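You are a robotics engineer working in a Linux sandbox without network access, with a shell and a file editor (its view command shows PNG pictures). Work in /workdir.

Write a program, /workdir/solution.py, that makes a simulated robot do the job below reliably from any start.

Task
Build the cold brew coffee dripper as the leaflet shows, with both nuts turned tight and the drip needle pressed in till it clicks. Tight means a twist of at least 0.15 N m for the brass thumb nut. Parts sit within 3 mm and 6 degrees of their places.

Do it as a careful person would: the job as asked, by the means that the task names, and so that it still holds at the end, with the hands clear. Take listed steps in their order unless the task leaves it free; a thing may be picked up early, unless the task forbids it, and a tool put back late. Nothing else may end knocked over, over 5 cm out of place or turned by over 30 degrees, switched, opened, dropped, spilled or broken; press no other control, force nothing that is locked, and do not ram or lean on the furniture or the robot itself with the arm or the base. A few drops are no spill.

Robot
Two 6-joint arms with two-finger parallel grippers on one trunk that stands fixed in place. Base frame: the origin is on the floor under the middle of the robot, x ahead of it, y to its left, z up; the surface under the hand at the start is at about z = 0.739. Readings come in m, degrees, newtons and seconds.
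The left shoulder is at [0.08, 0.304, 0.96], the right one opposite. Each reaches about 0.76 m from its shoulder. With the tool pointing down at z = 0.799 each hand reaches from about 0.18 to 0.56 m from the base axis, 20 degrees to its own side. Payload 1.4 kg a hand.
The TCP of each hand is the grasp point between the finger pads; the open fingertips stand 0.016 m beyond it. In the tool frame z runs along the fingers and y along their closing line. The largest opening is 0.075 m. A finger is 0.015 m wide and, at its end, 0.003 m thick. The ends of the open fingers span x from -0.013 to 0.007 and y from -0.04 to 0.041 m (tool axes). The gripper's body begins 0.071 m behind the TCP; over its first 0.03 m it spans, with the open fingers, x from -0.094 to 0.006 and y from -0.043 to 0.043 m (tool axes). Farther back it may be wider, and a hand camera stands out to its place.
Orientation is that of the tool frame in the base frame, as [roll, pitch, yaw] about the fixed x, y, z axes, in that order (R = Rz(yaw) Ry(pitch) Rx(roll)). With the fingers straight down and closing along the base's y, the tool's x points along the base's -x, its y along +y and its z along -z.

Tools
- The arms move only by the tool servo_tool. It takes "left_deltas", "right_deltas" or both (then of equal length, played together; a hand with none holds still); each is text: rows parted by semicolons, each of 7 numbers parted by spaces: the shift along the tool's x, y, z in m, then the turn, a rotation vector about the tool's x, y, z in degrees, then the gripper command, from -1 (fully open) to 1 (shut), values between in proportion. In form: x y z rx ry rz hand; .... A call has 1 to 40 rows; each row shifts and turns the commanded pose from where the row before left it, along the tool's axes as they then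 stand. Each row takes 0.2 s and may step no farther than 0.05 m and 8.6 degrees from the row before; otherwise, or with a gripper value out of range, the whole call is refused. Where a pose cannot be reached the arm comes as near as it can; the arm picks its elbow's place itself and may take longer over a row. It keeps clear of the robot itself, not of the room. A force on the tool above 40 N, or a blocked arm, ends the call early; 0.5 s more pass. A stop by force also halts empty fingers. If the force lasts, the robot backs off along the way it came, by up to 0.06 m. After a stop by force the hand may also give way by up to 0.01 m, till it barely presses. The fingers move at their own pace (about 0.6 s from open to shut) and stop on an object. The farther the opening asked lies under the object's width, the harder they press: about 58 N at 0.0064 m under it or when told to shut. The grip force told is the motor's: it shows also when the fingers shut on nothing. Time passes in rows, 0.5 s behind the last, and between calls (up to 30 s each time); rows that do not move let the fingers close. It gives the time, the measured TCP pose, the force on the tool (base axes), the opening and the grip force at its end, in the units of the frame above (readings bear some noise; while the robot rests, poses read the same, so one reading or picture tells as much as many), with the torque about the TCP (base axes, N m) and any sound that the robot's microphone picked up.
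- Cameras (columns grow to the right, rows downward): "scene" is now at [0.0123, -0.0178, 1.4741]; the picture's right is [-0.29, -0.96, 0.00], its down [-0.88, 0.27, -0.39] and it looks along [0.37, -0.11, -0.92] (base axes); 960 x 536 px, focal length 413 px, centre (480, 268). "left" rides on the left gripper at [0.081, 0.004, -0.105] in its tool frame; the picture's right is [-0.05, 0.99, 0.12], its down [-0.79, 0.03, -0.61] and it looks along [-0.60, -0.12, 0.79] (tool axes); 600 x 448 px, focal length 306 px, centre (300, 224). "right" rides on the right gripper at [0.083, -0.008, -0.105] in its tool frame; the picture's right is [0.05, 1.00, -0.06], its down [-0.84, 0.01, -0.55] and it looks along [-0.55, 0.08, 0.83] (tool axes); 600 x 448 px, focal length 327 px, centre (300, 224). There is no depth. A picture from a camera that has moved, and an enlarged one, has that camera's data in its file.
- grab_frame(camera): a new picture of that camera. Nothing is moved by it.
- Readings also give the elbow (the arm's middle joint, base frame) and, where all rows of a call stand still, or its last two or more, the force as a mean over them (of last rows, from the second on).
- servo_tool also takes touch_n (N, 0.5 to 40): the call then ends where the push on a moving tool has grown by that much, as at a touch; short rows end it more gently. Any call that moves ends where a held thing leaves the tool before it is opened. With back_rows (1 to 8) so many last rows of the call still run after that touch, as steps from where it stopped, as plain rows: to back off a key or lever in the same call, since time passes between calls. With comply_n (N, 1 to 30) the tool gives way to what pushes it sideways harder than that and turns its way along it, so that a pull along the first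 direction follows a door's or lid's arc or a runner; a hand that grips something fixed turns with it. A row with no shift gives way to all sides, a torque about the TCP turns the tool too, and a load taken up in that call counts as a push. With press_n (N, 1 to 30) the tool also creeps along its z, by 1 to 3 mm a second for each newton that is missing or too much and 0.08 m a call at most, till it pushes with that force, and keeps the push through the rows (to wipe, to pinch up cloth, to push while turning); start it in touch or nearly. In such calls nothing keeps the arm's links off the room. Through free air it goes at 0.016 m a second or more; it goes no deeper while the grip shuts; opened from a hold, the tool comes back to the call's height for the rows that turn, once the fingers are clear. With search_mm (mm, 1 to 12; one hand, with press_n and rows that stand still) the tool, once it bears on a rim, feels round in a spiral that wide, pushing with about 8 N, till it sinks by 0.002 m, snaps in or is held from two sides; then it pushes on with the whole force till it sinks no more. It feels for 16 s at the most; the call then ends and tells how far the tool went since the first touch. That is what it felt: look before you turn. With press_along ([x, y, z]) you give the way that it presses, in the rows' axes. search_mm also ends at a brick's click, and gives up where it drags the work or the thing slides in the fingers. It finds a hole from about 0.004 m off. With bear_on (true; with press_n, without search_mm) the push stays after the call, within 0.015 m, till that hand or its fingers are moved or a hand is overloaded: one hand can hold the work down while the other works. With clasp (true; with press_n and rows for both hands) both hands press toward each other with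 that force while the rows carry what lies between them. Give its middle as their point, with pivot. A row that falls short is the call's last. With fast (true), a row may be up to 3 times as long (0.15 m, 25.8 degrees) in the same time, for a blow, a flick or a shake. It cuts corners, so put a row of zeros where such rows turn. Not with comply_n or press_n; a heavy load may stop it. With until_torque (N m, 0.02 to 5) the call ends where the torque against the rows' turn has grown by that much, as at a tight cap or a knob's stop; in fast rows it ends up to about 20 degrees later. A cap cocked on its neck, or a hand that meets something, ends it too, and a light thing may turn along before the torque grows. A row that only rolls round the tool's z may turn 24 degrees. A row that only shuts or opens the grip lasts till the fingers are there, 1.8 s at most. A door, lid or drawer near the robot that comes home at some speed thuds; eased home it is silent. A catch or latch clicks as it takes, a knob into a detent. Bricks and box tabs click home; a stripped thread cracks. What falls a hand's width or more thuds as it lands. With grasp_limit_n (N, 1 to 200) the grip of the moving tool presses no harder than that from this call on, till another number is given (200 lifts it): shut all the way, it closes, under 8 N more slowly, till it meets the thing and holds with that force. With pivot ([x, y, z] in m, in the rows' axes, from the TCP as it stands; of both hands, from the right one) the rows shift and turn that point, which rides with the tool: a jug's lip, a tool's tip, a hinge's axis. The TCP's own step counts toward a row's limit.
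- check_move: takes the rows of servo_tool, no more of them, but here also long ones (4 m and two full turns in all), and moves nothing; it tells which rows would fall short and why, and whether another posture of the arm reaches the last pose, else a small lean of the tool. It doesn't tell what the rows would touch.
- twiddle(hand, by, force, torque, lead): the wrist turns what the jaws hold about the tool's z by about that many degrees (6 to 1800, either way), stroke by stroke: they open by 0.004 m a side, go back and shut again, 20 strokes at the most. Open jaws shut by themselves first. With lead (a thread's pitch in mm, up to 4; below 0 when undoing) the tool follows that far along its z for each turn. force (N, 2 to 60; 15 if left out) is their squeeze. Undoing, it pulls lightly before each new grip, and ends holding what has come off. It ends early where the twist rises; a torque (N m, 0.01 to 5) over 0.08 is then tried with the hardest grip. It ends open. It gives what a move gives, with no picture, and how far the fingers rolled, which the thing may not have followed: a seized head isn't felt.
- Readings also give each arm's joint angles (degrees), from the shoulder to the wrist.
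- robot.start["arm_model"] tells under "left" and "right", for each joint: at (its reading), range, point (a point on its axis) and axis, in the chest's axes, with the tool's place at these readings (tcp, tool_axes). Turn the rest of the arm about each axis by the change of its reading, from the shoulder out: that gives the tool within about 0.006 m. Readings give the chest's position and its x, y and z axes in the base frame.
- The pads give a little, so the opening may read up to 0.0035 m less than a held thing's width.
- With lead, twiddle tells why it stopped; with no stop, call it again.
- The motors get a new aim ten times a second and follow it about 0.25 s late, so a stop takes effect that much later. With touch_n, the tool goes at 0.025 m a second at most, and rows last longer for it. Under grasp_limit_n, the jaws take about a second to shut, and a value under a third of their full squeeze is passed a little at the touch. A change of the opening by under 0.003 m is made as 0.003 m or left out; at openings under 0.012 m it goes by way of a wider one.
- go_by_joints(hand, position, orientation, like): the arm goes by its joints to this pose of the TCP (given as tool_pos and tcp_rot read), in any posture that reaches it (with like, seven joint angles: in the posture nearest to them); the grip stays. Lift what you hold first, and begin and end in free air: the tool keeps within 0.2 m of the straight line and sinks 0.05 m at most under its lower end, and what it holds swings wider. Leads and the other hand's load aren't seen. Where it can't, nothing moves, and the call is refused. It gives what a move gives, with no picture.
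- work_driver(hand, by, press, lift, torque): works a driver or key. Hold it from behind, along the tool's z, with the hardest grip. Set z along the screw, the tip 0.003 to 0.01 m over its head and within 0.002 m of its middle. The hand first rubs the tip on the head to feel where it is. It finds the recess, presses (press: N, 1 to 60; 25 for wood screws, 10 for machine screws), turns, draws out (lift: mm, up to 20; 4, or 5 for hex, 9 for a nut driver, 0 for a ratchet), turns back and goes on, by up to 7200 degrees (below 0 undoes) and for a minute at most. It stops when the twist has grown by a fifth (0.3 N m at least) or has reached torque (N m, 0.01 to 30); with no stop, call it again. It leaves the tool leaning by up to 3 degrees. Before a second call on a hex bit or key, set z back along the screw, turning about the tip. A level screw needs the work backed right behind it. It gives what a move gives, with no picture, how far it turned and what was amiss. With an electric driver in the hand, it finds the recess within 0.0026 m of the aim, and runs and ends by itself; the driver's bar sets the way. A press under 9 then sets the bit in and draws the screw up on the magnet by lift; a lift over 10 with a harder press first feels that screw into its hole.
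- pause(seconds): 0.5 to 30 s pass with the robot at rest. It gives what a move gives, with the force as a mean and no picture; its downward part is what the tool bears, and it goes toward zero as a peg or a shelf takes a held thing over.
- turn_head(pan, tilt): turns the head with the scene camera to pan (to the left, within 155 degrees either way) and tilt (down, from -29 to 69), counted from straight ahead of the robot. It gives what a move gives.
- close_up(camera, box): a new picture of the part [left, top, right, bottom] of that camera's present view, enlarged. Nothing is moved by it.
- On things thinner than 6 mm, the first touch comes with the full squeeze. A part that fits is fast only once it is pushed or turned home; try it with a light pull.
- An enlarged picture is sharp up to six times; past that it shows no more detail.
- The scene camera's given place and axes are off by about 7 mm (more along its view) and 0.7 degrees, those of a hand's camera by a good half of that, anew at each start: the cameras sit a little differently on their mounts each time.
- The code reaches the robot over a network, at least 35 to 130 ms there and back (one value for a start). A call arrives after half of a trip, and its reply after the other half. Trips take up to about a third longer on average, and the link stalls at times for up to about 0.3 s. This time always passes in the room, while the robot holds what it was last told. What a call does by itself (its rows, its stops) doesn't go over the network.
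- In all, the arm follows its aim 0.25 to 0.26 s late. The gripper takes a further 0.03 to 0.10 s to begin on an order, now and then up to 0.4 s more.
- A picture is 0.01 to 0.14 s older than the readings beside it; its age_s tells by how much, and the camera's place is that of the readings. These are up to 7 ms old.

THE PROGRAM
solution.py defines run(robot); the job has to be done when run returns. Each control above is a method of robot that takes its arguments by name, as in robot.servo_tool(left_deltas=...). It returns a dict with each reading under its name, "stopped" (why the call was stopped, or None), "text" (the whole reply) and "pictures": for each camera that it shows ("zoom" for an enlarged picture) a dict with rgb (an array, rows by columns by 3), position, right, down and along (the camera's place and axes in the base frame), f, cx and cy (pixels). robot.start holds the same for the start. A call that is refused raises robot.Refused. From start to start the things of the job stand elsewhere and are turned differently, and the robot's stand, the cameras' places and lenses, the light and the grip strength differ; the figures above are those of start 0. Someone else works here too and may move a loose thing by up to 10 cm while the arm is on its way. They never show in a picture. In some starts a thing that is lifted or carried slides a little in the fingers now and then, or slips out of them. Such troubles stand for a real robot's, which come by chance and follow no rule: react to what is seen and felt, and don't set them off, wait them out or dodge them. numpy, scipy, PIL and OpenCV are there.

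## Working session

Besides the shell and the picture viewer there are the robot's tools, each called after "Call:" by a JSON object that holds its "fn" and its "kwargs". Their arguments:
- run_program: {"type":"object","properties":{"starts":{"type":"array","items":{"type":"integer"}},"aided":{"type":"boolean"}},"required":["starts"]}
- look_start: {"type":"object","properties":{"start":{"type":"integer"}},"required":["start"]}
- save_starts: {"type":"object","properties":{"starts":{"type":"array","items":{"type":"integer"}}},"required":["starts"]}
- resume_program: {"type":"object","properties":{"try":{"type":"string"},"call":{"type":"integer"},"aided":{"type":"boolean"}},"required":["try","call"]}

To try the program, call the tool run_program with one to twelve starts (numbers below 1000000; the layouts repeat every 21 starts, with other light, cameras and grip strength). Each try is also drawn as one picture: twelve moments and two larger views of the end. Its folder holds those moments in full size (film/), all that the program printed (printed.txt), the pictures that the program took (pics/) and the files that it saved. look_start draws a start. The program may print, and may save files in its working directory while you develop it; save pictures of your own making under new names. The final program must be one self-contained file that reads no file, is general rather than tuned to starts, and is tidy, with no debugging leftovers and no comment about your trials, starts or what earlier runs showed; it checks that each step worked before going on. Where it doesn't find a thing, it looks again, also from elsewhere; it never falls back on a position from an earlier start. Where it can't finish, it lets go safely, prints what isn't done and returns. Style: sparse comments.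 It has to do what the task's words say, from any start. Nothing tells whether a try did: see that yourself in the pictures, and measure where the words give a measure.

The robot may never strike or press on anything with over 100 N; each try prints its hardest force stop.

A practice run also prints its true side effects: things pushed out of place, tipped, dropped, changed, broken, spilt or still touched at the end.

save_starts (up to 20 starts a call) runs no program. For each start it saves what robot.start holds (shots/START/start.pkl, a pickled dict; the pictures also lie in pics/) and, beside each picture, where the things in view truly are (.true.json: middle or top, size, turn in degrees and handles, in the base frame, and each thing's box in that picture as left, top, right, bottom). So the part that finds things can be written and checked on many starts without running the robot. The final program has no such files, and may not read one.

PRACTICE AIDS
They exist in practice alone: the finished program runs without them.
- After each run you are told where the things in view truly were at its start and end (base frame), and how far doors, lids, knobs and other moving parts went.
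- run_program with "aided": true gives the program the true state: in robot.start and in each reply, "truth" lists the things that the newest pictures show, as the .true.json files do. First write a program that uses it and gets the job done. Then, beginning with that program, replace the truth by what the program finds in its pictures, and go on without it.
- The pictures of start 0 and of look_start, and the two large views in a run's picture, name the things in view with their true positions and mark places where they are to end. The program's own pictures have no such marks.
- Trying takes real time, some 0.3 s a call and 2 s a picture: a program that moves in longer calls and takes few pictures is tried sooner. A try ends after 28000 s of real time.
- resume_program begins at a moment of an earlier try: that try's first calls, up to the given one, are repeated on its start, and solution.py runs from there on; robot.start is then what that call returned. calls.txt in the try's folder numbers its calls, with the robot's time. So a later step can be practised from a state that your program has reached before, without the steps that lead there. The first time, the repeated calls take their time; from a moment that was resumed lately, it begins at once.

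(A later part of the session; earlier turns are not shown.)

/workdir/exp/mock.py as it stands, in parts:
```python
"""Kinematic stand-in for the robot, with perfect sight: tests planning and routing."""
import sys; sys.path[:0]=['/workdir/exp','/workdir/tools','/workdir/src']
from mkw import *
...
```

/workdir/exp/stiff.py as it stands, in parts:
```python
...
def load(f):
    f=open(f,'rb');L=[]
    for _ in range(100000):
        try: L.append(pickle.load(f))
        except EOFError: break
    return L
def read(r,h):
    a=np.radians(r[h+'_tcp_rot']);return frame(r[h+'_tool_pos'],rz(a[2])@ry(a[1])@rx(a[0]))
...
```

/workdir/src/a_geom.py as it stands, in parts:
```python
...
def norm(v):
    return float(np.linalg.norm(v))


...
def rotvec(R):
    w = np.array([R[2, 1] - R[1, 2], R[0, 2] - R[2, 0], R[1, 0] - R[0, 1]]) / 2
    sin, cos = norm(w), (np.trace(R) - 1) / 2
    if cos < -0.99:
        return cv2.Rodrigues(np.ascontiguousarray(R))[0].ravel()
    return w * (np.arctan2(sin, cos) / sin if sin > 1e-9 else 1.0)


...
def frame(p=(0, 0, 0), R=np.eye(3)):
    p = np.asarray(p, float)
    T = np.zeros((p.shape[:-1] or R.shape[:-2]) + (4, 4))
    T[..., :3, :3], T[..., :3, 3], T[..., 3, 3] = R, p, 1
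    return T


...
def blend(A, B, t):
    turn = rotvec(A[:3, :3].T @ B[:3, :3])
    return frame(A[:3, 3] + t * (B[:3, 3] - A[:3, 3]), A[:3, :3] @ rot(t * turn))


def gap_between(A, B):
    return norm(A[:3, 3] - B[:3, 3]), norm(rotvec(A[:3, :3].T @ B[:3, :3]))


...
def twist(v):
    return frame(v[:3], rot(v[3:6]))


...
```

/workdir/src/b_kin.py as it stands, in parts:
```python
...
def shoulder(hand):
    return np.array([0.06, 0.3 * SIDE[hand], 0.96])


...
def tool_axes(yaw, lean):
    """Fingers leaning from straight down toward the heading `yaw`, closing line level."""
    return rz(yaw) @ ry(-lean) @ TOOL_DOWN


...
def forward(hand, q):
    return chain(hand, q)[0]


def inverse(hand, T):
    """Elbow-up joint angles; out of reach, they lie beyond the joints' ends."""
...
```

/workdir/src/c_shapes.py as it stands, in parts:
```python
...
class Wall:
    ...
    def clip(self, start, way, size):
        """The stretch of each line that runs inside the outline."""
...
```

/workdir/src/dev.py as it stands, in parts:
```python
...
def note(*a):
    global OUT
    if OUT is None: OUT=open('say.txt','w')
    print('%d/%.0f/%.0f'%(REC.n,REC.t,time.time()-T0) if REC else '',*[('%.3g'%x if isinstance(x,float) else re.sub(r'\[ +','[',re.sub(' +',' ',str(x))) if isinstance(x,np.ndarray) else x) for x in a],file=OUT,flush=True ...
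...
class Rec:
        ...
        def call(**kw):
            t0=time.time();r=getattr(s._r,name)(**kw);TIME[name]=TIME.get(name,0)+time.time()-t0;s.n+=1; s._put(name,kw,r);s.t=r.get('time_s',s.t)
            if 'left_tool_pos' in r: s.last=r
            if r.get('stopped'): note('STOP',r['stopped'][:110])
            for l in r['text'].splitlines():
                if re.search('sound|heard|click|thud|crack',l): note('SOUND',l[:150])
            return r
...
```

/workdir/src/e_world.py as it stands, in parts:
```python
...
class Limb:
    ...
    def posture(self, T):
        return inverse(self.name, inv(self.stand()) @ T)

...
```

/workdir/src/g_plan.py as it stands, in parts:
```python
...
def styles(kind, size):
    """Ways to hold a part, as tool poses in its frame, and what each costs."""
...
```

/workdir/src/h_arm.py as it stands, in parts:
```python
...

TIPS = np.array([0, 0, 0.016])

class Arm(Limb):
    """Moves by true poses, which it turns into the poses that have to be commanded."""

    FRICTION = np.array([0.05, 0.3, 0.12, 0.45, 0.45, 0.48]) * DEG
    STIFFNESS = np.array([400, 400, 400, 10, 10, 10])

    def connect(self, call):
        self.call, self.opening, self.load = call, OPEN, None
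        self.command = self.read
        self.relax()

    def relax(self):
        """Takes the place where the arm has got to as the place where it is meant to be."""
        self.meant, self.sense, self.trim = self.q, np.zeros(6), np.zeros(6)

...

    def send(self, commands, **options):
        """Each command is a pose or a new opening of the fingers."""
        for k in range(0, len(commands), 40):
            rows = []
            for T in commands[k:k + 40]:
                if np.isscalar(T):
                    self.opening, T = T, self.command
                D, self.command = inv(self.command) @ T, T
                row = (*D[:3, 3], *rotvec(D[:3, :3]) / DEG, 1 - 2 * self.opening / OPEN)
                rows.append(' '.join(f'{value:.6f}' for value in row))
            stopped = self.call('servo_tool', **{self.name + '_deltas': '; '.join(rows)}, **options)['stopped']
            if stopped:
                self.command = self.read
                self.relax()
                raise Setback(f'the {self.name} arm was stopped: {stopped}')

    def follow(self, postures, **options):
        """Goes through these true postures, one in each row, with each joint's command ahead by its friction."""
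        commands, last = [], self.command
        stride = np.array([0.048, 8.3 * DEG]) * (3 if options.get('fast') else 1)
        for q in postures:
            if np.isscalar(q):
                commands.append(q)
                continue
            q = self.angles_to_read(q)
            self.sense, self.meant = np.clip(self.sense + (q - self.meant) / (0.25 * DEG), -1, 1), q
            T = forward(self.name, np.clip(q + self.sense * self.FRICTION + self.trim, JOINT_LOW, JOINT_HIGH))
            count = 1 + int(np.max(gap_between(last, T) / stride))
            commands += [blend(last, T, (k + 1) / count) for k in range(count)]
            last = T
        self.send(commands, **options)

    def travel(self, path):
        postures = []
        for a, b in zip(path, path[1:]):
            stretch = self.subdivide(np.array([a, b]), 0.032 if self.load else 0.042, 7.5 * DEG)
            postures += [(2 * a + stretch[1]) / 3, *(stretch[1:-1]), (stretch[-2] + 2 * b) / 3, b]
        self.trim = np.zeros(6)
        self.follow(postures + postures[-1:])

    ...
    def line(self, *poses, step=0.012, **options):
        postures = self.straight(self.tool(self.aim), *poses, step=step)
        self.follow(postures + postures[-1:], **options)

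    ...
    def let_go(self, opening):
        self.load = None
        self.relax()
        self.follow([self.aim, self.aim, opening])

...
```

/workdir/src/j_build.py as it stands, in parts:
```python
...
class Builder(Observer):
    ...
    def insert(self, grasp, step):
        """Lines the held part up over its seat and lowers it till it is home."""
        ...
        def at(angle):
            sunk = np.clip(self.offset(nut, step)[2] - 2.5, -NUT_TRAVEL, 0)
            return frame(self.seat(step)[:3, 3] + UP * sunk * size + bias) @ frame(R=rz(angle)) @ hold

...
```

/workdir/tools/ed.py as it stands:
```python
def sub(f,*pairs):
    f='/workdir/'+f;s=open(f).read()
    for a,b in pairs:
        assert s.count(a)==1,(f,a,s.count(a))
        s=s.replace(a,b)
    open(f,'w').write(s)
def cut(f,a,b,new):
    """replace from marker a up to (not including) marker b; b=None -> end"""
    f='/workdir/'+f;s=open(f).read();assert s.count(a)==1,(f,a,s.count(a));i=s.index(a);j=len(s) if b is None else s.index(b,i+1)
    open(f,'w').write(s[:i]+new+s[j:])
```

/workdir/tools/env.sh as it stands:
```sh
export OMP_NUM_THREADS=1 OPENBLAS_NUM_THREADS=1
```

Call:
{"fn": "resume_program", "kwargs": {"try": "020_start2", "call": 331, "aided": true}}

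```text
start 2: the program ran to its end; ended at 705 s after 79 calls; force stops 0; side effects: ct nut0 is still touched; picture: runs/024_start2/film.png
truly, at the start (base frame, m): dripper base middle [0.36, 0.052, 0.757], turned -87.0 degrees; long post middle [0.605, 0.218, 0.829], turned 86.0 degrees; short post middle [0.608, 0.171, 0.809], turned -4.0 degrees; long post middle [0.601, 0.265, 0.829], turned -90.0 degrees; short post middle [0.612, 0.124, 0.809], turned 6.0 degrees; dripper shelf middle [0.358, -0.154, 0.766], turned -166.0 degrees; dripper shelf middle [0.379, -0.271, 0.766], turned -161.0 degrees; cork cup middle [0.558, -0.26, 0.76], turned -155.0 degrees; coffee beaker middle [0.438, 0.294, 0.787], turned 84.0 degrees; beaker funnel middle [0.558, -0.421, 0.755], turned -98.0 degrees; amber grounds glass middle [0.333, 0.206, 0.776], turned -107.0 degrees; steel filter middle [0.551, 0.413, 0.769], turned -80.0 degrees; shower dish middle [0.537, 0.046, 0.753], turned 113.0 degrees; blue water flask middle [0.516, -0.147, 0.783], turned -97.0 degrees; flask lid middle [0.327, 0.409, 0.752], turned -162.0 degrees; brass thumb nut middle [0.407, -0.47, 0.752], turned -122.0 degrees
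truly, at the end (base frame, m): dripper base middle [0.36, 0.052, 0.757], turned -87.0 degrees; long post middle [0.361, 0.125, 0.837], turned 91.0 degrees; short post middle [0.378, -0.021, 0.948], turned -90.0 degrees; long post middle [0.369, -0.021, 0.837], turned -178.0 degrees; short post middle [0.368, 0.126, 0.948], turned 2.0 degrees; dripper shelf middle [0.375, 0.053, 0.979], turned -86.0 degrees; dripper shelf middle [0.369, 0.052, 0.897], turned -86.0 degrees; cork cup middle [0.36, 0.052, 0.772], turned -110.0 degrees; coffee beaker middle [0.359, 0.052, 0.803], turned 45.0 degrees; beaker funnel middle [0.359, 0.053, 0.85], turned -35.0 degrees; amber grounds glass middle [0.37, 0.053, 0.906], turned 159.0 degrees; steel filter middle [0.37, 0.052, 0.903], turned -131.0 degrees; shower dish middle [0.374, 0.053, 0.941], turned 118.0 degrees; blue water flask middle [0.516, -0.147, 0.783], turned -97.0 degrees; flask lid middle [0.327, 0.409, 0.752], turned -162.0 degrees; brass thumb nut middle [0.381, -0.021, 0.992], turned -149.0 degrees
```

```bash
cd /workdir && grep -v -E 'sight|settle|truth' runs/024_start*/say.txt | cut -c1-150
```

```text
331/458/1 == checkpoint 12 s 1.0184 table 0.7463 real 1 cpu 0 {}
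331/458/1 plan nut 1.76 right lean 24 spot False
338/471/14  gap 24.3 24.8 [0.1 -0.53 0.32]
346/481/37   lined up [0.01 -0.46 7.2 ] 0.628
347/484/45   down -1.5 [-0.24 0.11 0.6 ] [4.5 5.2 6.9]
351/487/54   seated True [-0.19 0.08 0.87] 2.24
351/487/54 == checkpoint 13 s 1.0182 table 0.7462 real 54 cpu 3 {'servo_tool': 44, 'close_up': 6}
351/487/55 screw right lean 31 sweep 148
354/492/60   seated True [-0.3 0.18 1.23] 2.2
356/500/96   stroke 0 0.238 [0.07 0.02 0.09] [-0.33 -0.38 -0.72] [1.73 0.03 0.13]
357/501/100    again -0.0251 [0.05 -0.02 0.06]
359/512/149   stroke 1 0.351 [0.12 0.03 0.12] [-1.63 -2.05 -0.38] [0.25 0.99 -0.74]
360/513/155    again 0.0147 [0.1 -0.01 0.08]
362/524/196   stroke 2 0.386 [0.13 0.04 0.1 ] [-2.35 -2.62 -0.12] [-0.38 1.01 -1.43]
363/525/200    again 0.0467 [0.15 0. 0.09]
365/536/244   stroke 3 0.336 [0.09 0.06 0.1 ] [-1.84 -2.29 0.17] [0.82 0.85 -1.17]
366/537/250    again -0.0225 [0.11 0.02 0.1 ]
368/548/293   stroke 4 0.354 [0.09 0.01 0.05] [-2.03 -2.55 0.38] [1.24 1.04 -1.39]
369/549/299    again 0.0346 [0.05 0.03 0.11]
371/560/348   stroke 5 0.389 [0.13 0.03 0.11] [-2.7 -3.06 0.85] [0.01 0.99 -1.29]
372/561/354    again -0.00508 [0.12 0.02 0.08]
374/572/398   stroke 6 0.382 [0.1 0.03 0.07] [-3.62 -3.36 0.91] [-1.03 1.64 -2.57]
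375/574/404    again 0.0126 [0.07 0.07 0.08]
377/584/446   stroke 7 0.376 [0.13 0.02 0.11] [-3.76 -3.77 1.36] [-1.31 0.84 -1.83]
378/586/452    again 0.0474 [0.13 0. 0.12]
381/591/471   seated True [-0.17 -0.11 -2.65] 2.39
382/597/499   stroke 8 0.351 [0.06 0.05 0.07] [-5.59 -4.43 1.14] [-2.02 0.15 -0.97]
383/599/505    again -0.0052 [0.04 0.05 0.1 ]
385/610/558   stroke 9 0.381 [0.11 0.05 0.08] [-4.49 -3.8 2.04] [-2.07 1.24 -1.57]
386/611/564    again 0.0476 [0.09 0.06 0.1 ]
388/622/610   stroke 10 0.42 [0.12 0.05 0.11] [-4.14 -3.9 2.16] [-1.07 0.87 -1.13]
389/623/616    again 0.0365 [0.13 0.03 0.11]
391/634/667   stroke 11 0.382 [0.12 0.07 0.08] [-4.12 -4.25 2.38] [-1.69 0.85 -1.66]
392/635/672    again 0.0246 [0.13 0.02 0.11]
394/646/720   stroke 12 0.371 [0.09 0.05 0.07] [-4.28 -4.64 2.8 ] [-0.9 1.67 -1.2 ]
395/647/725    again 0.0246 [0.16 0.04 0.1 ]
397/658/772   stroke 13 0.362 [0.13 0.05 0.09] [-3.38 -4.48 3.16] [-0.74 1.79 -1.22]
398/659/776    again 0.019 [0.12 0.07 0.11]
400/670/824   stroke 14 0.407 [0.07 0.07 0.1 ] [-3.64 -4.59 3.43] [-0.44 1.55 -1.2 ]
401/672/830    again 0.0526 [0.09 0.06 0.08]
403/683/875   stroke 15 0.0421 [0.1 0.06 0.11] [-4.09 -5.08 3.78] [-0.16 -0.16 -1.35]
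406/688/889   seated True [0.11 -0.11 -5.77] 2.97
407/694/927   stroke 16 0.402 [0.07 0.02 0.17] [-5.66 -5.71 3.77] [-0.67 -2.13 -0.37]
408/696/933    again 0.0164 [0.08 0.06 0.12]
410/705/975 STOP stopped in row 15 (right hand): the held thing left the tool; the commanded pose is now the measured one
410/705/975 Traceback (most recent call last):
  File "solution.py", line 8, in run
    ~~~~~~~~~^^
  File "/workdir/src/j_build.py", line 313, in build
    self.screw_down(self.built[-1], STEPS[len(self.built) - 1])
    ~~~~~~~~~~~~~~~^^^^^^^^^^^^^^^^^^^^^^^^^^^^^^^^^^^^^^^^^^^^
  File "/workdir/src/j_build.py", line 255, in screw_down
    arm.follow([0, *arm.posture(at(angles[1:]))], grasp_limit_n=10, fast=fast)
    ~~~~~~~~~~^^^^^^^^^^^^^^^^^^^^^^^^^^^^^^^^^^^^^^^^^^^^^^^^^^^^^^^^^^^^^^^^
  File "/workdir/src/h_arm.py", line 68, in follow
    self.send(commands, **options)
    ~~~~~~~~~^^^^^^^^^^^^^^^^^^^^^
  File "/workdir/src/h_arm.py", line 52, in send
    raise Setback(f'the {self.name} arm was stopped: {stopped}')
h_arm.Setback: the right arm was stopped: stopped in row 15 (right hand): the held thing left the tool; the commanded pose is now the measured one
```

```bash
cd /workdir && . tools/env.sh && grep truth runs/024_start2/say.txt | cut -c1-600; cat > solution.py <<'E'
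import sys; sys.path.insert(0,'/workdir/src')
from j_build import *
import dev, traceback, pickle
def run(robot):
  dev.LIMIT=400
  try:
    job=Builder(dev.Rec(robot));D=[]
    for arm in job.arms[1:]:
        q0=inverse(arm.name,frame(shoulder(arm.name)+(.33,0,.04),tool_axes(0,40*DEG)));arm.travel([arm.aim,q0]);note(q0/DEG)
        arm.send([forward(arm.name,q0)]*3)
        for j,steps in ((5,((1,24),(2,24),(4,24),(6,8))),(4,((1,20),(2,20),(3,20),(6,8))),(3,((1,-20),(2,-20),(3,-15),(5,-8))),(0,((1,15),(2,15))),(1,((1,-12),)),(2,((1,-12),))):
            for n,a in steps:
                d=np.eye(6)[j]*a*DEG
                for s,b in ((1,q0),(-1,q0+n*d)):
                    arm.send([forward(arm.name,b+s*d*(k+1)) for k in range(n)],fast=True);q1=arm.q;t1=dev.REC.t
                    job.call('pause',seconds=.5);q2=arm.q;t2=dev.REC.t
                    job.call('pause',seconds=.7);e=b+s*d*n
                    D.append((j,n,a*s,e-q1,e-q2,e-arm.q));note(j+1,n,a*s,(e-q1)/DEG,(e-q2)[j]/DEG,(e-arm.q)[j]/DEG,t2-t1)
    pickle.dump(D,open('D.pkl','wb'))
  except Exception: note(traceback.format_exc())
E
```

```text
331/458/1    truth s 1.020 [0.36, 0.052, 0.757] -87 post [-72.   1.] [ 12.7 167.6] t0 y0; post [73.  0.] [154.9 245.1] t0 y0; post [73.  0.] [ 12.7 167.6] t0 y0; post [-72.   1.] [154.9 245.1] t0 y0; shelf [ 1. -0.] [224.5 235.3] t0 y0; shelf [0. 1.] [145.1 154.9] t0 y0; cup [0. 0.] [11.8 44.1] t0; beaker [-0. -1.] [ 15.7 101. ] t0; funnel [-1. -1.] [ 92.2 115.7] t0; glass [0. 1.] [126.5 190.2] t0; filter [0. 1.] [130.4 180.4] t0; dish [1. 2.] [184.3 202. ] t0;
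351/487/54    truth s 1.020 [0.36, 0.052, 0.757] -87 post [-72.   1.] [ 12.7 167.6] t0 y0; post [73.  0.] [154.9 245.1] t0 y0; post [73.  0.] [ 12.7 167.6] t0 y0; post [-72.   1.] [154.9 245.1] t0 y-1; shelf [ 1. -0.] [224.5 235.3] t0 y0; shelf [0. 1.] [145.1 154.9] t0 y0; cup [0. 0.] [11.8 44.1] t0; beaker [-0. -1.] [ 15.7 101. ] t0; funnel [-1. -1.] [ 92.2 115.7] t0; glass [0. 1.] [126.5 190.2] t0; filter [0. 1.] [130.4 180.4] t0; dish [0. 2.] [184.3 202. ] t0; nut [73.  0.] [241.2 256.9] t0;
381/591/471    truth s 1.020 [0.36, 0.052, 0.757] -87 post [-72.   1.] [ 12.7 167.6] t0 y-1; post [73. -1.] [154.9 245.1] t0 y-4; post [73. -1.] [ 12.7 167.6] t0 y-2; post [-72.   1.] [154.9 245.1] t0 y-1; shelf [ 1. -0.] [224.5 235.3] t0 y0; shelf [ 1. -0.] [145.1 154.9] t0 y0; cup [0. 0.] [11.8 44.1] t0; beaker [-0. -1.] [ 15.7 101. ] t0; funnel [-1. -1.] [ 92.2 115.7] t0; glass [0. 1.] [126.5 190.2] t0; filter [0. 0.] [130.4 180.4] t0; dish [1. 2.] [183.3 202. ] t0; nut [73. -1.] [238.2 253.9] t0;
406/688/889    truth s 1.020 [0.36, 0.052, 0.757] -87 post [-72.   1.] [ 12.7 167.6] t0 y-1; post [73. -1.] [154.9 245.1] t0 y-5; post [73. -1.] [ 12.7 167.6] t0 y-3; post [-72.   1.] [154.9 245.1] t0 y-1; shelf [ 1. -0.] [224.5 235.3] t0 y-1; shelf [ 1. -0.] [145.1 154.9] t0 y-1; cup [0. 0.] [11.8 44.1] t0; beaker [-0. -1.] [ 15.7 101. ] t0; funnel [-1. -1.] [ 92.2 115.7] t0; glass [0. 1.] [126.5 190.2] t0; filter [-1.  1.] [130.4 180.4] t0; dish [0. 2.] [184.3 202. ] t0; nut [73. -1.] [235.3 251. ] t0;
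    job.build();job.close_up('scene',job.built[-1].corners);dev.truth(job)
```

Call:
{"fn": "run_program", "kwargs": {"starts": [0,2], "aided": true}}

```text
start 0: the program ran to its end; ended at 118 s after 98 calls; force stops 0; side effects: none; picture: runs/025_start0/film.png
truly, at the start (base frame, m): dripper base middle [0.34, -0.094, 0.751], turned 158.0 degrees; long post middle [0.594, 0.16, 0.817], turned 37.0 degrees; short post middle [0.621, 0.126, 0.799], turned -153.0 degrees; long post middle [0.568, 0.194, 0.817], turned 132.0 degrees; short post middle [0.647, 0.091, 0.799], turned -153.0 degrees; dripper shelf middle [0.404, -0.267, 0.759], turned 22.0 degrees; dripper shelf middle [0.417, -0.369, 0.759], turned 7.0 degrees; cork cup middle [0.363, 0.232, 0.754], turned 92.0 degrees; coffee beaker middle [0.513, -0.195, 0.778], turned -154.0 degrees; beaker funnel middle [0.596, -0.047, 0.749], turned 152.0 degrees; amber grounds glass middle [0.333, 0.144, 0.768], turned -126.0 degrees; steel filter middle [0.245, -0.319, 0.762], turned -57.0 degrees; shower dish middle [0.278, -0.606, 0.747], turned -30.0 degrees; blue water flask middle [0.511, -0.013, 0.775], turned -23.0 degrees; flask lid middle [0.289, 0.312, 0.746], turned 169.0 degrees; brass thumb nut middle [0.389, -0.533, 0.746], turned 91.0 degrees
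truly, at the end (base frame, m): dripper base middle [0.34, -0.094, 0.751], turned 158.0 degrees; long post middle [0.594, 0.16, 0.817], turned 37.0 degrees; short post middle [0.621, 0.126, 0.799], turned -153.0 degrees; long post middle [0.568, 0.194, 0.817], turned 132.0 degrees; short post middle [0.647, 0.091, 0.799], turned -153.0 degrees; dripper shelf middle [0.404, -0.267, 0.759], turned 22.0 degrees; dripper shelf middle [0.417, -0.369, 0.759], turned 7.0 degrees; cork cup middle [0.363, 0.232, 0.754], turned 92.0 degrees; coffee beaker middle [0.513, -0.195, 0.778], turned -154.0 degrees; beaker funnel middle [0.596, -0.047, 0.749], turned 152.0 degrees; amber grounds glass middle [0.333, 0.144, 0.768], turned -126.0 degrees; steel filter middle [0.245, -0.319, 0.762], turned -57.0 degrees; shower dish middle [0.278, -0.606, 0.747], turned -30.0 degrees; blue water flask middle [0.511, -0.013, 0.775], turned -23.0 degrees; flask lid middle [0.289, 0.312, 0.746], turned 169.0 degrees; brass thumb nut middle [0.389, -0.533, 0.746], turned 91.0 degrees

start 2: the program ran to its end; ended at 114 s after 98 calls; force stops 0; side effects: none; picture: runs/025_start2/film.png
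truly, at the start (base frame, m): dripper base middle [0.36, 0.052, 0.757], turned -87.0 degrees; long post middle [0.605, 0.218, 0.829], turned 86.0 degrees; short post middle [0.608, 0.171, 0.809], turned -4.0 degrees; long post middle [0.601, 0.265, 0.829], turned -90.0 degrees; short post middle [0.612, 0.124, 0.809], turned 6.0 degrees; dripper shelf middle [0.358, -0.154, 0.766], turned -166.0 degrees; dripper shelf middle [0.379, -0.271, 0.766], turned -161.0 degrees; cork cup middle [0.558, -0.26, 0.76], turned -155.0 degrees; coffee beaker middle [0.438, 0.294, 0.787], turned 84.0 degrees; beaker funnel middle [0.558, -0.421, 0.755], turned -98.0 degrees; amber grounds glass middle [0.333, 0.206, 0.776], turned -107.0 degrees; steel filter middle [0.551, 0.413, 0.769], turned -80.0 degrees; shower dish middle [0.537, 0.046, 0.753], turned 113.0 degrees; blue water flask middle [0.516, -0.147, 0.783], turned -97.0 degrees; flask lid middle [0.327, 0.409, 0.752], turned -162.0 degrees; brass thumb nut middle [0.407, -0.47, 0.752], turned -122.0 degrees
truly, at the end (base frame, m): dripper base middle [0.36, 0.052, 0.757], turned -87.0 degrees; long post middle [0.605, 0.218, 0.829], turned 86.0 degrees; short post middle [0.608, 0.171, 0.809], turned -4.0 degrees; long post middle [0.601, 0.265, 0.829], turned -90.0 degrees; short post middle [0.612, 0.124, 0.809], turned 6.0 degrees; dripper shelf middle [0.358, -0.154, 0.766], turned -166.0 degrees; dripper shelf middle [0.379, -0.271, 0.766], turned -161.0 degrees; cork cup middle [0.558, -0.26, 0.76], turned -155.0 degrees; coffee beaker middle [0.438, 0.294, 0.787], turned 84.0 degrees; beaker funnel middle [0.558, -0.421, 0.755], turned -98.0 degrees; amber grounds glass middle [0.333, 0.206, 0.776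], turned -107.0 degrees; steel filter middle [0.551, 0.413, 0.769], turned -80.0 degrees; shower dish middle [0.537, 0.046, 0.753], turned 113.0 degrees; blue water flask middle [0.516, -0.147, 0.783], turned -97.0 degrees; flask lid middle [0.327, 0.409, 0.752], turned -162.0 degrees; brass thumb nut middle [0.407, -0.47, 0.752], turned -122.0 degrees
```

```bash
cd /workdir && paste <(cut -d' ' -f2- runs/025_start0/say.txt | cut -c1-80) <(sed 's/.*\[/[/' runs/025_start2/say.txt | cut -c1-70); sed -n 1,14p runs/025_start0/calls.txt | tr '\n' ';'
```

```text
[0. -13.8 118.47 35.33 -0. 0. ]	[0. -13.8 118.47 35.33 -0. 0. ]
6 1 24 [-0.05 0.01 -0.1 0.48 -0.37 4.27] 0.563 0.563 1.1	[0.11 -0.11 0.1 0.27 -0.47 4.2 ] 0.682 0.682 1.1
6 1 -24 [-0.11 0. -0.09 0.49 -0.2 -1.29] -0.321 -0.223 1.1	[0.04 -0.16 -0.02 0.3 -0.2 -2.25] -0.621 -0.621 1
6 2 24 [0.02 0.11 -0.2 0.49 -0.18 2.65] 0.537 0.537 1.1	[0.29 -0.13 0.03 0.28 -0.39 4.63] 0.367 0.367 1.1
6 2 -24 [-0.14 0.12 -0.12 0.44 -0.16 -4.54] -0.234 -0.234 1.1	[0.21 -0.18 0.06 0.28 -0.3 -4.99] -0.708 -0.708 1.1
6 4 24 [-0.11 -0.05 0.07 0.32 -0.15 2.73] 0.607 0.607 1.1	[0.09 -0.17 0.12 0.25 -0.27 5.06] 0.488 0.488 1.1
6 4 -24 [-0.09 0. 0.04 0.31 -0.22 -4.74] -0.651 -0.651 1.1	[0.17 -0.16 0.07 0.25 -0.27 -4.95] -0.544 -0.544 1.1
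6 6 8 [-0.07 -0.04 -0.07 0.4 -0.19 2.18] 0.826 0.826 1.1	[-0.11 -0.07 -0.05 0.28 -0.17 2.16] 0.622 0.622 1.1
6 6 -8 [-0.08 -0.05 -0.02 0.27 -0.18 -1.16] -0.638 -0.638 1.1	[0.06 -0.12 0. 0.24 -0.22 -2.04] -0.54 -0.54 1.1
5 1 20 [-0.18 -0.05 -0.04 0.15 3.6 -0.5 ] 0.914 0.914 1.1	[0.21 0.22 -0.05 -0.1 3.3 -0.49] 0.182 0.182 1.1
5 1 -20 [-0.16 0.15 -0.08 0.22 -3.18 -0.34] -0.466 -0.466 1.1	[0.05 0.2 -0.07 0.16 -1.09 -0.35] -0.345 -0.345 1.1
5 2 20 [-0.02 0.13 -0.09 -0.1 3.99 -0.45] 0.65 0.65 1.1	[-0.1 0.19 -0.2 -0.3 4.37 -0.19] 0.76 0.775 1.1
5 2 -20 [0.28 0.14 -0.11 0.26 -2.24 -0.29] -0.691 -0.691 1.2	[0.11 0.19 -0.06 0.26 -3.97 -0.09] -0.78 -0.78 1
5 3 20 [0.18 0.13 -0.05 -0.62 4.19 -0.65] 0.691 0.691 1.1	[0.24 -0.05 0.31 -1.08 4.15 -0.74] 0.673 0.658 1.1
5 3 -20 [-0.11 0. 0.27 0.02 -4.02 -0.14] -0.416 -0.416 1.1	[0.13 0.25 -0.17 0.22 -2.28 -0.1 ] -0.634 -0.634 1.1
5 6 8 [0.13 -0.15 -0.11 -0.33 2.15 -0.26] 0.61 0.61 1.1	[-0.01 0.09 -0.15 -0.28 2.18 -0.21] 0.838 0.838 1.1
5 6 -8 [0.07 -0.01 -0.19 0.4 -2.21 -0.13] -0.321 -0.321 1.1	[0.11 -0.09 0.07 0.32 -1.24 0.07] -0.326 -0.326 1.1
4 1 -20 [0.1 0.07 -0.28 -1.89 -0.31 0.06] -0.426 -0.426 1.1	[-0.16 0.33 -0.1 -3.93 -0.25 0.37] -0.865 -0.865 1.1
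4 1 20 [0.19 -0.01 -0.36 3.97 -0.33 -0.14] 1.24 1.24 1.1	[0.05 0.38 -0.19 3.61 -0.27 0.04] 0.737 0.737 1.1
4 2 -20 [-0.22 0.05 -0.31 -4.14 -0.22 0.3 ] -0.794 -0.794 1.1	[0.21 0.38 -0.42 -4.05 -0.47 0.51] -0.768 -0.768 1.1
4 2 20 [0.01 0.08 -0.43 4.66 -0.08 -0.08] 0.99 0.99 1.1	[0.28 0.29 -0.23 4.24 -0.26 -0.06] 0.793 0.793 1.1
4 3 -15 [0.08 -0.12 -0.15 -3.02 -0.3 0.31] -0.563 -0.563 1.1	[0.04 0.23 -0.29 -3.42 -0.28 0.53] -0.834 -0.834 1.1
4 3 15 [-0.46 -0.11 -0.1 3.21 -0.13 -0.03] 0.483 0.483 1.2	[0.09 0.11 -0.16 3.45 -0.06 -0.06] 0.605 0.605 1
4 5 -8 [-0.33 -0.06 -0.14 -2.29 -0.02 0.37] -1.16 -1.16 1.1	[0.12 0.04 -0.08 -2.05 -0.27 0.46] -0.63 -0.63 1.1
4 5 8 [0.01 0.05 -0.25 2.2 -0.07 -0.08] 0.683 0.683 1.1	[0.03 0.02 -0.09 1.86 -0.09 -0.1 ] 0.288 0.288 1.1
1 1 15 [0.43 0.1 -0.2 0.5 -0.45 -0.18] 0.0502 0.0502 1.1	[0.51 0.23 -0.2 0.28 0.01 0.6 ] 0.123 0.123 1
1 1 -15 [-0.25 -0.44 0.26 0.38 0.13 0.04] 0.291 0.291 1.1	[-0.2 0.31 -0.09 0.17 -0.15 -0.53] 0.167 0.167 1.1
1 2 15 [0.62 -0.08 -0.35 0.32 -0.57 -0.32] 0.265 0.265 1.1	[0.46 0.18 0.13 -0. 0.07 0.79] 0.132 0.132 1.1
1 2 -15 [0.09 -0.17 -0.13 0.39 -0.06 -0.07] 0.464 0.464 1.1	[-0.49 -0.39 0.09 -0. 0.08 -0.62] -0.216 -0.216 1.1
2 1 -12 [-0. -0.43 -0.01 0.64 -0.1 0. ] -0.359 -0.359 1.1	[-0.09 -0.53 0.47 -0.64 -0.18 -0.38] -0.275 -0.275 1
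2 1 12 [0.07 0.19 -0.26 0.27 0.06 -0.05] 0.0163 0.0163 1.1	[-0.02 0.01 0.02 0.47 0.09 -0.36] -0.251 -0.251 1.1
3 1 -12 [0.02 0.03 -0.64 0.51 -0.04 0.05] -0.352 -0.352 1.2	[0.01 -0.44 0.02 0.12 -0.02 -0.25] 0.326 0.326 1.1
3 1 12 [-0.04 0.2 -0.17 0.08 0.06 -0.05] -0.593 -0.593 1.1	[0.04 -0.27 0.61 -0.24 -0.05 -0.41] 0.109 0.109 1.1
1 2.4 s servo_tool;2 3.6 s servo_tool;3 4.4 s servo_tool;4 5.5 s pause;5 6.9 s pause;6 7.9 s servo_tool;7 9.0 s pause;8 10.3 s pause;9 11.4 s servo_tool;10 12.5 s pause;11 13.8 s pause;12 14.8 s servo_tool;13 15.9 s pause;14 17.2 s pause;
```

```bash
cd /workdir && . tools/env.sh && cat > exp/drift.py <<'E'
from stiff import *
for d in sys.argv[1:]:
    L=load(d+'/log.pkl');h='right';C=read(L[0][3],h);print(d)
    for n,name,kw,r in L[1:]:
        if name!='servo_tool' or h+'_deltas' not in kw: continue
        R=[np.array(row.split(),float) for row in kw[h+'_deltas'].split(';')]
        for v in R: C=C@frame(v[:3],rot(v[3:6]*DEG))
        extra=[l for l in r['text'].splitlines() if not l.startswith(('left','right_','chest','head','time','right joints'))]
        if all(norm(v[:6])<1e-9 for v in R) and R[-1][6]==1 or extra:
            E=inv(C)@read(r,h);print(n,(E[:3,3]*1e3).round(1),(rotvec(E[:3,:3])/DEG).round(2),((inverse(h,read(r,h))-inverse(h,C))/DEG).round(2),(inverse(h,C)/DEG).round(),extra)
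E
python exp/drift.py runs/024_start2 runs/023_start2 | cut -c1-220
```

```text
runs/024_start2
338 [ 1.7 -5.9 -4. ] [ 0.95  0.46 -0.62] [-0.46 -0.82  0.31  1.   -0.71  1.02] [-28.  28. 125.  -3.   1.  -2.] []
357 [ 1.1  0.3 -0.6] [ 0.12  0.59 -0.39] [-0.05  0.35 -0.64  0.48  0.59  0.34] [ 52.  24.  67.  78. -31. -84.] []
360 [ 2.4  1.4 -0.2] [-0.28  0.79 -0.36] [-0.01  0.14 -0.12 -0.26  0.82  0.49] [ 52.  24.  68.  77. -30. -84.] []
363 [3.6 1.4 0.6] [-0.4   1.   -0.44] [-0.    0.03  0.32 -0.68  1.04  0.61] [ 52.  23.  69.  77. -30. -84.] []
366 [2.2 2.1 0.4] [-0.47  0.74 -0.03] [-0.05  0.02  0.18 -0.67  0.79  0.31] [ 52.  24.  68.  77. -30. -84.] []
369 [2.3 2.4 0.4] [-0.45  0.87 -0.25] [-0.1   0.17 -0.08 -0.57  0.94  0.57] [ 52.  24.  69.  77. -30. -84.] []
372 [3.2 2.7 1. ] [-0.53  0.76 -0.16] [ 0.03  0.14  0.22 -0.86  0.8   0.4 ] [ 52.  23.  69.  77. -30. -84.] []
375 [4.  2.  2.1] [-0.31  0.87 -0.33] [-0.01  0.22  0.38 -0.86  0.9   0.47] [ 52.  23.  69.  77. -30. -84.] []
378 [4.2 3.2 2. ] [-0.58  0.98 -0.33] [-0.01  0.22  0.38 -1.15  1.04  0.61] [ 52.  23.  69.  77. -30. -84.] []
383 [1.4 5.7 1.2] [-1.5   0.15  0.33] [ 0.03 -0.32  0.9  -2.28  0.3   0.51] [ 52.  23.  71.  77. -31. -84.] []
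386 [4.3 2.9 2.4] [-0.7   0.82 -0.33] [ 0.03  0.02  0.81 -1.51  0.88  0.65] [ 52.  23.  70.  77. -31. -84.] []
389 [4.5 4.  2.1] [-0.64  0.83 -0.37] [ 0.08  0.36  0.24 -1.19  0.87  0.6 ] [ 52.  23.  70.  77. -31. -84.] []
392 [4.6 3.4 2.4] [-0.49  0.92 -0.33] [ 0.04  0.37  0.28 -1.09  0.96  0.52] [ 52.  23.  70.  77. -31. -84.] []
395 [4.8 4.2 2.8] [-0.68  0.82 -0.29] [ 0.09  0.37  0.39 -1.4   0.87  0.53] [ 52.  23.  70.  77. -31. -84.] []
398 [5.6 3.5 2.9] [-0.74  0.92 -0.24] [ 0.11  0.09  0.92 -1.7   0.97  0.48] [ 52.  23.  70.  77. -30. -84.] []
401 [5.8 3.4 3.2] [-0.51  0.97 -0.55] [ 0.11  0.39  0.52 -1.32  1.    0.65] [ 52.  23.  70.  77. -30. -84.] []
408 [1.9 4.2 4.4] [-0.46 -0.32 -0.55] [ 0.09  0.59  0.26 -1.38 -0.28  0.74] [ 52.  22.  70.  77. -31. -84.] []
410 [-1.7 -3.1 -0.5] [-30.82   1.5  -51.17] [ -5.37 -16.36  24.22 -33.33  22.23  65.94] [ 52.  22.  70.  77. -31. -84.] ['stopped in row 15 (right hand): the held thing left the tool; the commanded pose is now the measur
runs/023_start2
338 [ 1.9 -5.6 -4.1] [ 1.02  0.52 -0.63] [-0.33 -0.71  0.18  1.08 -0.88  0.94] [-28.  32. 116.  11.   1.  -2.] []
356 [ 1.1 -0.1  0.1] [0.11 0.59 0.69] [ 0.07  0.27 -0.33  0.3  -0.56 -0.69] [42. 25. 63. 77. 16. 56.] []
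362 [1.5 0.5 0.2] [0.32 0.53 0.46] [ 0.11 -0.23  0.47 -0.24 -0.65 -0.56] [42. 25. 63. 77. 17. 56.] []
368 [ 1.5 -0.3  0.4] [0.   0.59 0.51] [ 0.    0.32 -0.34  0.36 -0.49 -0.41] [42. 25. 64. 77. 17. 56.] []
373 [1.2 0.  0.6] [0.12 0.55 0.76] [ 0.07  0.18 -0.08  0.1  -0.53 -0.77] [42. 25. 63. 77. 16. 56.] []
379 [1.5 0.1 1.6] [0.06 0.5  0.61] [ 0.06  0.1   0.27 -0.15 -0.46 -0.6 ] [42. 25. 64. 77. 16. 56.] []
384 [1.4 0.  1.7] [0.24 0.54 0.61] [ 0.13 -0.    0.44 -0.36 -0.61 -0.7 ] [42. 25. 64. 77. 16. 56.] []
390 [1.5 0.5 1. ] [-0.07  0.61  0.67] [ 0.08  0.24 -0.08  0.24 -0.48 -0.62] [42. 25. 64. 77. 17. 56.] []
395 [0.9 0.1 1.5] [0.13 0.58 0.68] [ 0.17  0.21  0.04 -0.07 -0.59 -0.79] [42. 25. 64. 76. 16. 56.] []
401 [0.9 0.3 1.5] [0.21 0.59 0.72] [ 0.2   0.1   0.21 -0.2  -0.65 -0.88] [42. 25. 64. 77. 17. 56.] []
406 [1.6 0.2 2.8] [0.02 0.68 0.55] [ 0.17  0.22  0.33 -0.21 -0.61 -0.61] [42. 25. 64. 77. 16. 56.] []
412 [ 1.  -0.   1.8] [0.25 0.53 0.62] [ 0.17  0.06  0.35 -0.35 -0.62 -0.76] [42. 25. 65. 76. 16. 56.] []
417 [1.2 0.4 2.2] [0.22 0.65 0.75] [ 0.23  0.05  0.46 -0.38 -0.71 -0.93] [42. 25. 64. 76. 16. 56.] []
423 [1.1 0.4 2.5] [0.12 0.73 0.64] [ 0.26  0.21  0.25 -0.2  -0.73 -0.81] [42. 25. 65. 76. 17. 56.] []
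428 [1.4 0.4 2.8] [-0.03  0.79  0.8 ] [ 0.22  0.39  0.07 -0.02 -0.68 -0.88] [42. 25. 65. 76. 16. 56.] []
434 [0.7 0.1 3.2] [0.06 0.83 0.55] [ 0.33  0.44  0.02 -0.11 -0.79 -0.77] [42. 25. 65. 76. 16. 56.] []
439 [1.7 0.4 2.4] [0.16 0.77 0.78] [ 0.2   0.14  0.38 -0.26 -0.78 -0.9 ] [42. 25. 65. 76. 16. 56.] []
445 [1.  0.3 2.4] [-0.02  0.93  0.79] [ 0.29  0.55 -0.32  0.25 -0.82 -0.93] [42. 25. 65. 76. 16. 56.] []
450 [1.3 0.4 2.4] [-0.    0.78  0.61] [ 0.23  0.34  0.04  0.02 -0.69 -0.71] [42. 25. 65. 76. 16. 56.] []
456 [1.8 0.6 2.6] [0.   0.8  0.72] [ 0.2   0.24  0.26 -0.09 -0.71 -0.78] [42. 25. 65. 76. 16. 56.] []
```

```bash
cd /workdir && . tools/env.sh && cat > exp/drift.py <<'E'
from stiff import *
import scipy.linalg
def plain(v): return frame(v[:3],rot(v[3:6]*DEG))
H={'plain':plain,'r4':lambda v:plain(np.r_[v[:3].round(4),v[3:6]]),'r4,1':lambda v:plain(np.r_[v[:3].round(4),v[3:6].round(1)]),'r5':lambda v:plain(np.r_[v[:3].round(5),v[3:6]]),
'half':lambda v:plain(v/2)@plain(v/2),'after':lambda v:frame(R=rot(v[3:6]*DEG))@frame(v[:3]),'quarter':lambda v:np.linalg.matrix_power(plain(v/4),4),
'g3':lambda v:plain(np.array([float('%.3g'%x) for x in v]))}
for d in sys.argv[1:]:
  L=load(d+'/log.pkl');h='right';print(d)
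  for k,f in H.items():
    C=read(L[0][3],h);D=[]
    for n,name,kw,r in L[1:]:
        if name!='servo_tool' or h+'_deltas' not in kw: continue
        R=[np.array(row.split(),float) for row in kw[h+'_deltas'].split(';')]
        for v in R: C=C@f(v)
        if all(norm(v[:6])<1e-9 for v in R) and R[-1][6]==1 and n>350:
            E=inv(C)@read(r,h);D.append(np.r_[(read(r,h)-C)[:3,3]*1e3,C[:3,:3]@rotvec(E[:3,:3])/DEG])
    print(k,np.polyfit(np.arange(len(D)),np.array(D),1)[0])
E
python exp/drift.py runs/024_start2 runs/023_start2 | cut -c1-220
```

```text
runs/024_start2
plain [ 0.13   0.219 -0.298  0.007 -0.028  0.02 ]
r4 [ 0.     0.011  0.007  0.007 -0.028  0.02 ]
r4,1 [0.008 0.087 0.042 0.194 0.007 0.087]
r5 [ 0.138  0.208 -0.296  0.007 -0.028  0.02 ]
half [-0.815 -0.237 -0.442  0.007 -0.028  0.02 ]
after [-3.649 -1.606 -0.873  0.007 -0.028  0.02 ]
quarter [-1.288 -0.465 -0.514  0.007 -0.028  0.02 ]
g3 [ 0.128  0.22  -0.295  0.01  -0.029  0.002]
runs/023_start2
plain [-0.025  0.051 -0.135 -0.02   0.006 -0.005]
r4 [-0.001 -0.011  0.    -0.02   0.006 -0.005]
r4,1 [ 0.035  0.003 -0.005 -0.128 -0.07   0.027]
r5 [ 0.012  0.074 -0.132 -0.02   0.006 -0.005]
half [-0.448 -0.03  -0.205 -0.02   0.006 -0.005]
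after [-1.713 -0.281 -0.414 -0.02   0.006 -0.005]
quarter [-0.659 -0.071 -0.24  -0.02   0.006 -0.005]
g3 [-0.021  0.056 -0.137 -0.007  0.011  0.001]
```

```bash
cd /workdir && . tools/env.sh
python - <<'E'
import sys; sys.path.insert(0,'/workdir/tools')
from ed import *
cut('src/h_arm.py',"    def send(self","    def travel(self",'''    def send(self, commands, **options):
        """Each command is a pose or a new opening of the fingers."""
        for k in range(0, len(commands), 40):
            rows = []
            for T in commands[k:k + 40]:
                if np.isscalar(T):
                    self.opening, T = T, self.command
                D = inv(self.command) @ T
                shift, turn = D[:3, 3].round(4), (rotvec(D[:3, :3]) / DEG).round(2)
                self.command = self.command @ frame(shift, rot(turn * DEG))
                rows.append(' '.join(f'{value:.4f}' for value in (*shift, *turn, 1 - 2 * self.opening / OPEN)))
            stopped = self.call('servo_tool', **{self.name + '_deltas': '; '.join(rows)}, **options)['stopped']
            if stopped:
                self.command, self.adrift = self.read, True
                self.relax()
                raise Stopped(stopped)

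    def follow(self, postures, opening=None, **options):
        """Goes through these true postures, one in each row, with each joint's command ahead by its friction and lag."""
        aims = []
        for q in map(self.angles_to_read, postures):
            self.sense, self.meant = np.clip(self.sense + (q - self.meant) / (0.25 * DEG), -1, 1), q
            aims.append(q + self.sense * self.FRICTION + self.trim)
        aims += self.LAG * np.diff(aims, axis=0, append=aims[-1:])
        commands, last = [] if opening is None else [opening], self.command
        stride = np.array([0.048, 8.3 * DEG]) * (3 if options.get('fast') else 1)
        for T in forward(self.name, np.clip(aims, JOINT_LOW, JOINT_HIGH)):
            count = 1 + int(np.max(gap_between(last, T) / stride))
            commands += [blend(last, T, (k + 1) / count) for k in range(count)]
            last = T
        self.send(commands, **options)

''')
sub('src/h_arm.py',("    STIFFNESS =","    LAG = np.array([0, 0, 0, 0.45, 0.45, 0.45])\n    STIFFNESS ="),
("TIPS = np","class Stopped(Setback):\n    \"\"\"The robot ended a move early.\"\"\"\n\n\nTIPS = np"),
("        self.command = self.read\n        self.relax()\n\n    def relax","        self.command, self.adrift = self.read, False\n        self.relax()\n\n    def relax"),
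("        self.follow([self.aim, self.aim, opening])","        self.send([blend(self.command, self.read, 0.5), self.read, self.read, self.read, opening])"))
E
cat > solution.py <<'E'
import sys; sys.path.insert(0,'/workdir/src')
from j_build import *
import dev, traceback, pickle
def run(robot):
  dev.LIMIT=400
  try:
    job=Builder(dev.Rec(robot));arm=job.arms[1];h='right'
    hold=styles('nut',1)[0][9];at=lambda a:frame((.364,-.022,.985))@frame(R=rz(a))@hold
    A=np.radians([105,-25]);arm.travel([arm.aim,arm.posture(at(A[0]))])
    def est(tag):
        E=[]
        for s in (1,-1):
            q=inverse(h,arm.command);C=arm.command
            arm.send([forward(h,q+s*DEG*np.array([1,1,1,2,2,2]))]*3+[C]*4);E.append((arm.q-q)/DEG)
        note(tag,np.mean(E,0))
    est('start')
    for per,tq in ((16,.12),(16,.05),(8,.05),(8,.02),(24,.02)):
        n=int(130/per)+2;v=np.minimum(np.minimum(np.arange(n)+.5,n-.5-np.arange(n)),2);a=A[0]+(A[1]-A[0])*np.cumsum(v)/v.sum()
        try: arm.follow(arm.posture(at(a)),.0225,fast=True,until_torque=tq);note('free',per,tq)
        except Stopped as e:
            note('stopped',per,tq,e);est('after stop')
        arm.follow(arm.posture(at(np.r_[a[-2::-1],A[0],A[0]])),.036,fast=True)
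    est('before')
    for k in range(2):
        r=dev.REC.last;T=arm.read
        r=job.call('go_by_joints',hand=h,position=r[h+'_tool_pos'],orientation=r[h+'_tcp_rot'],like=r[h+'_joint angles']);note([l for l in r['text'].splitlines() if not l.startswith(('left','chest'))],gap_between(T,arm.read))
        arm.command=T;arm.relax();est('after go')
        arm.command=arm.command@twist(np.array([.003,.003,.003,.02,.02,.02]));arm.line(at(A[0]-.3));est('spoilt')
  except Exception: note(traceback.format_exc())
E
python -c "import solution"
```

```text
(no output)
```

Call:
{"fn": "run_program", "kwargs": {"starts": [2], "aided": true}}

```text
start 2: the program ran to its end; ended at 81 s after 27 calls; force stops 0; side effects: none; picture: runs/026_start2/film.png
truly, at the start (base frame, m): dripper base middle [0.36, 0.052, 0.757], turned -87.0 degrees; long post middle [0.605, 0.218, 0.829], turned 86.0 degrees; short post middle [0.608, 0.171, 0.809], turned -4.0 degrees; long post middle [0.601, 0.265, 0.829], turned -90.0 degrees; short post middle [0.612, 0.124, 0.809], turned 6.0 degrees; dripper shelf middle [0.358, -0.154, 0.766], turned -166.0 degrees; dripper shelf middle [0.379, -0.271, 0.766], turned -161.0 degrees; cork cup middle [0.558, -0.26, 0.76], turned -155.0 degrees; coffee beaker middle [0.438, 0.294, 0.787], turned 84.0 degrees; beaker funnel middle [0.558, -0.421, 0.755], turned -98.0 degrees; amber grounds glass middle [0.333, 0.206, 0.776], turned -107.0 degrees; steel filter middle [0.551, 0.413, 0.769], turned -80.0 degrees; shower dish middle [0.537, 0.046, 0.753], turned 113.0 degrees; blue water flask middle [0.516, -0.147, 0.783], turned -97.0 degrees; flask lid middle [0.327, 0.409, 0.752], turned -162.0 degrees; brass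 thumb nut middle [0.407, -0.47, 0.752], turned -122.0 degrees
truly, at the end (base frame, m): dripper base middle [0.36, 0.052, 0.757], turned -87.0 degrees; long post middle [0.605, 0.218, 0.829], turned 86.0 degrees; short post middle [0.608, 0.171, 0.809], turned -4.0 degrees; long post middle [0.601, 0.265, 0.829], turned -90.0 degrees; short post middle [0.612, 0.124, 0.809], turned 6.0 degrees; dripper shelf middle [0.358, -0.154, 0.766], turned -166.0 degrees; dripper shelf middle [0.379, -0.271, 0.766], turned -161.0 degrees; cork cup middle [0.558, -0.26, 0.76], turned -155.0 degrees; coffee beaker middle [0.438, 0.294, 0.787], turned 84.0 degrees; beaker funnel middle [0.558, -0.421, 0.755], turned -98.0 degrees; amber grounds glass middle [0.333, 0.206, 0.776], turned -107.0 degrees; steel filter middle [0.551, 0.413, 0.769], turned -80.0 degrees; shower dish middle [0.537, 0.046, 0.753], turned 113.0 degrees; blue water flask middle [0.516, -0.147, 0.783], turned -97.0 degrees; flask lid middle [0.327, 0.409, 0.752], turned -162.0 degrees; brass thumb nut middle [0.407, -0.47, 0.752], turned -122.0 degrees
```

```bash
cd /workdir && cut -c1-500 runs/026_start2/say.txt
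```

```text
3/8/6 start [-0.04 0. 0.02 -0.14 0.06 0.02]
4/13/10 free 16 0.12
6/20/16 free 16 0.05
8/31/24 free 8 0.05
10/45/35 free 8 0.02
12/54/42 free 24 0.02
15/61/47 before [-0.15 0.13 -0.17 0.3 0.07 0.06]
16/62/48 ['time_s: 61.9', 'right_tool_pos: [0.3666, -0.0297, 1.0016]', 'right_tcp_rot: [178.6, 31.6, -76.0]', 'right_contact_force: [3.7, 1.6, 2.3]', 'right_ft_torque: [-0.01, -0.02, 0.01]', 'right_finger_gap: 0.0356', 'right_grip_force: 0.1', 'right_joint angles: [34.7, 24.3, 0.0, 70.6, 74.2, 60.2, -66.7]', 'right_elbow: [0.1659, -0.2271, 1.2011]', 'head pan, tilt: [-9.8, 58.2]'] (0.0004358898943540432, 0.0017453292519942277)
18/66/51 after go [-0.01 0.13 -0.05 0.03 -0.07 -0.11]
21/71/55 spoilt [-0.63 0.99 -2. 1.6 1.88 1.68]
22/72/56 ['time_s: 72.0', 'right_tool_pos: [0.3711, -0.0282, 1.0097]', 'right_tcp_rot: [179.9, 32.9, -92.3]', 'right_contact_force: [1.0, -0.3, 0.6]', 'right_ft_torque: [-0.04, 0.03, -0.02]', 'right_finger_gap: 0.0356', 'right_grip_force: 0.0', 'right_joint angles: [35.3, 18.0, 0.0, 78.7, 62.0, 64.5, -47.6]', 'right_elbow: [0.1429, -0.2411, 1.211]', 'head pan, tilt: [-9.8, 58.2]'] (0.00041231056256173075, 0.0017453292519942212)
24/76/59 after go [-0.06 0.1 -0.19 0.14 -0.03 -0.17]
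27/81/62 spoilt [-0.86 1.07 -2.11 1.43 1.79 1.92]
```

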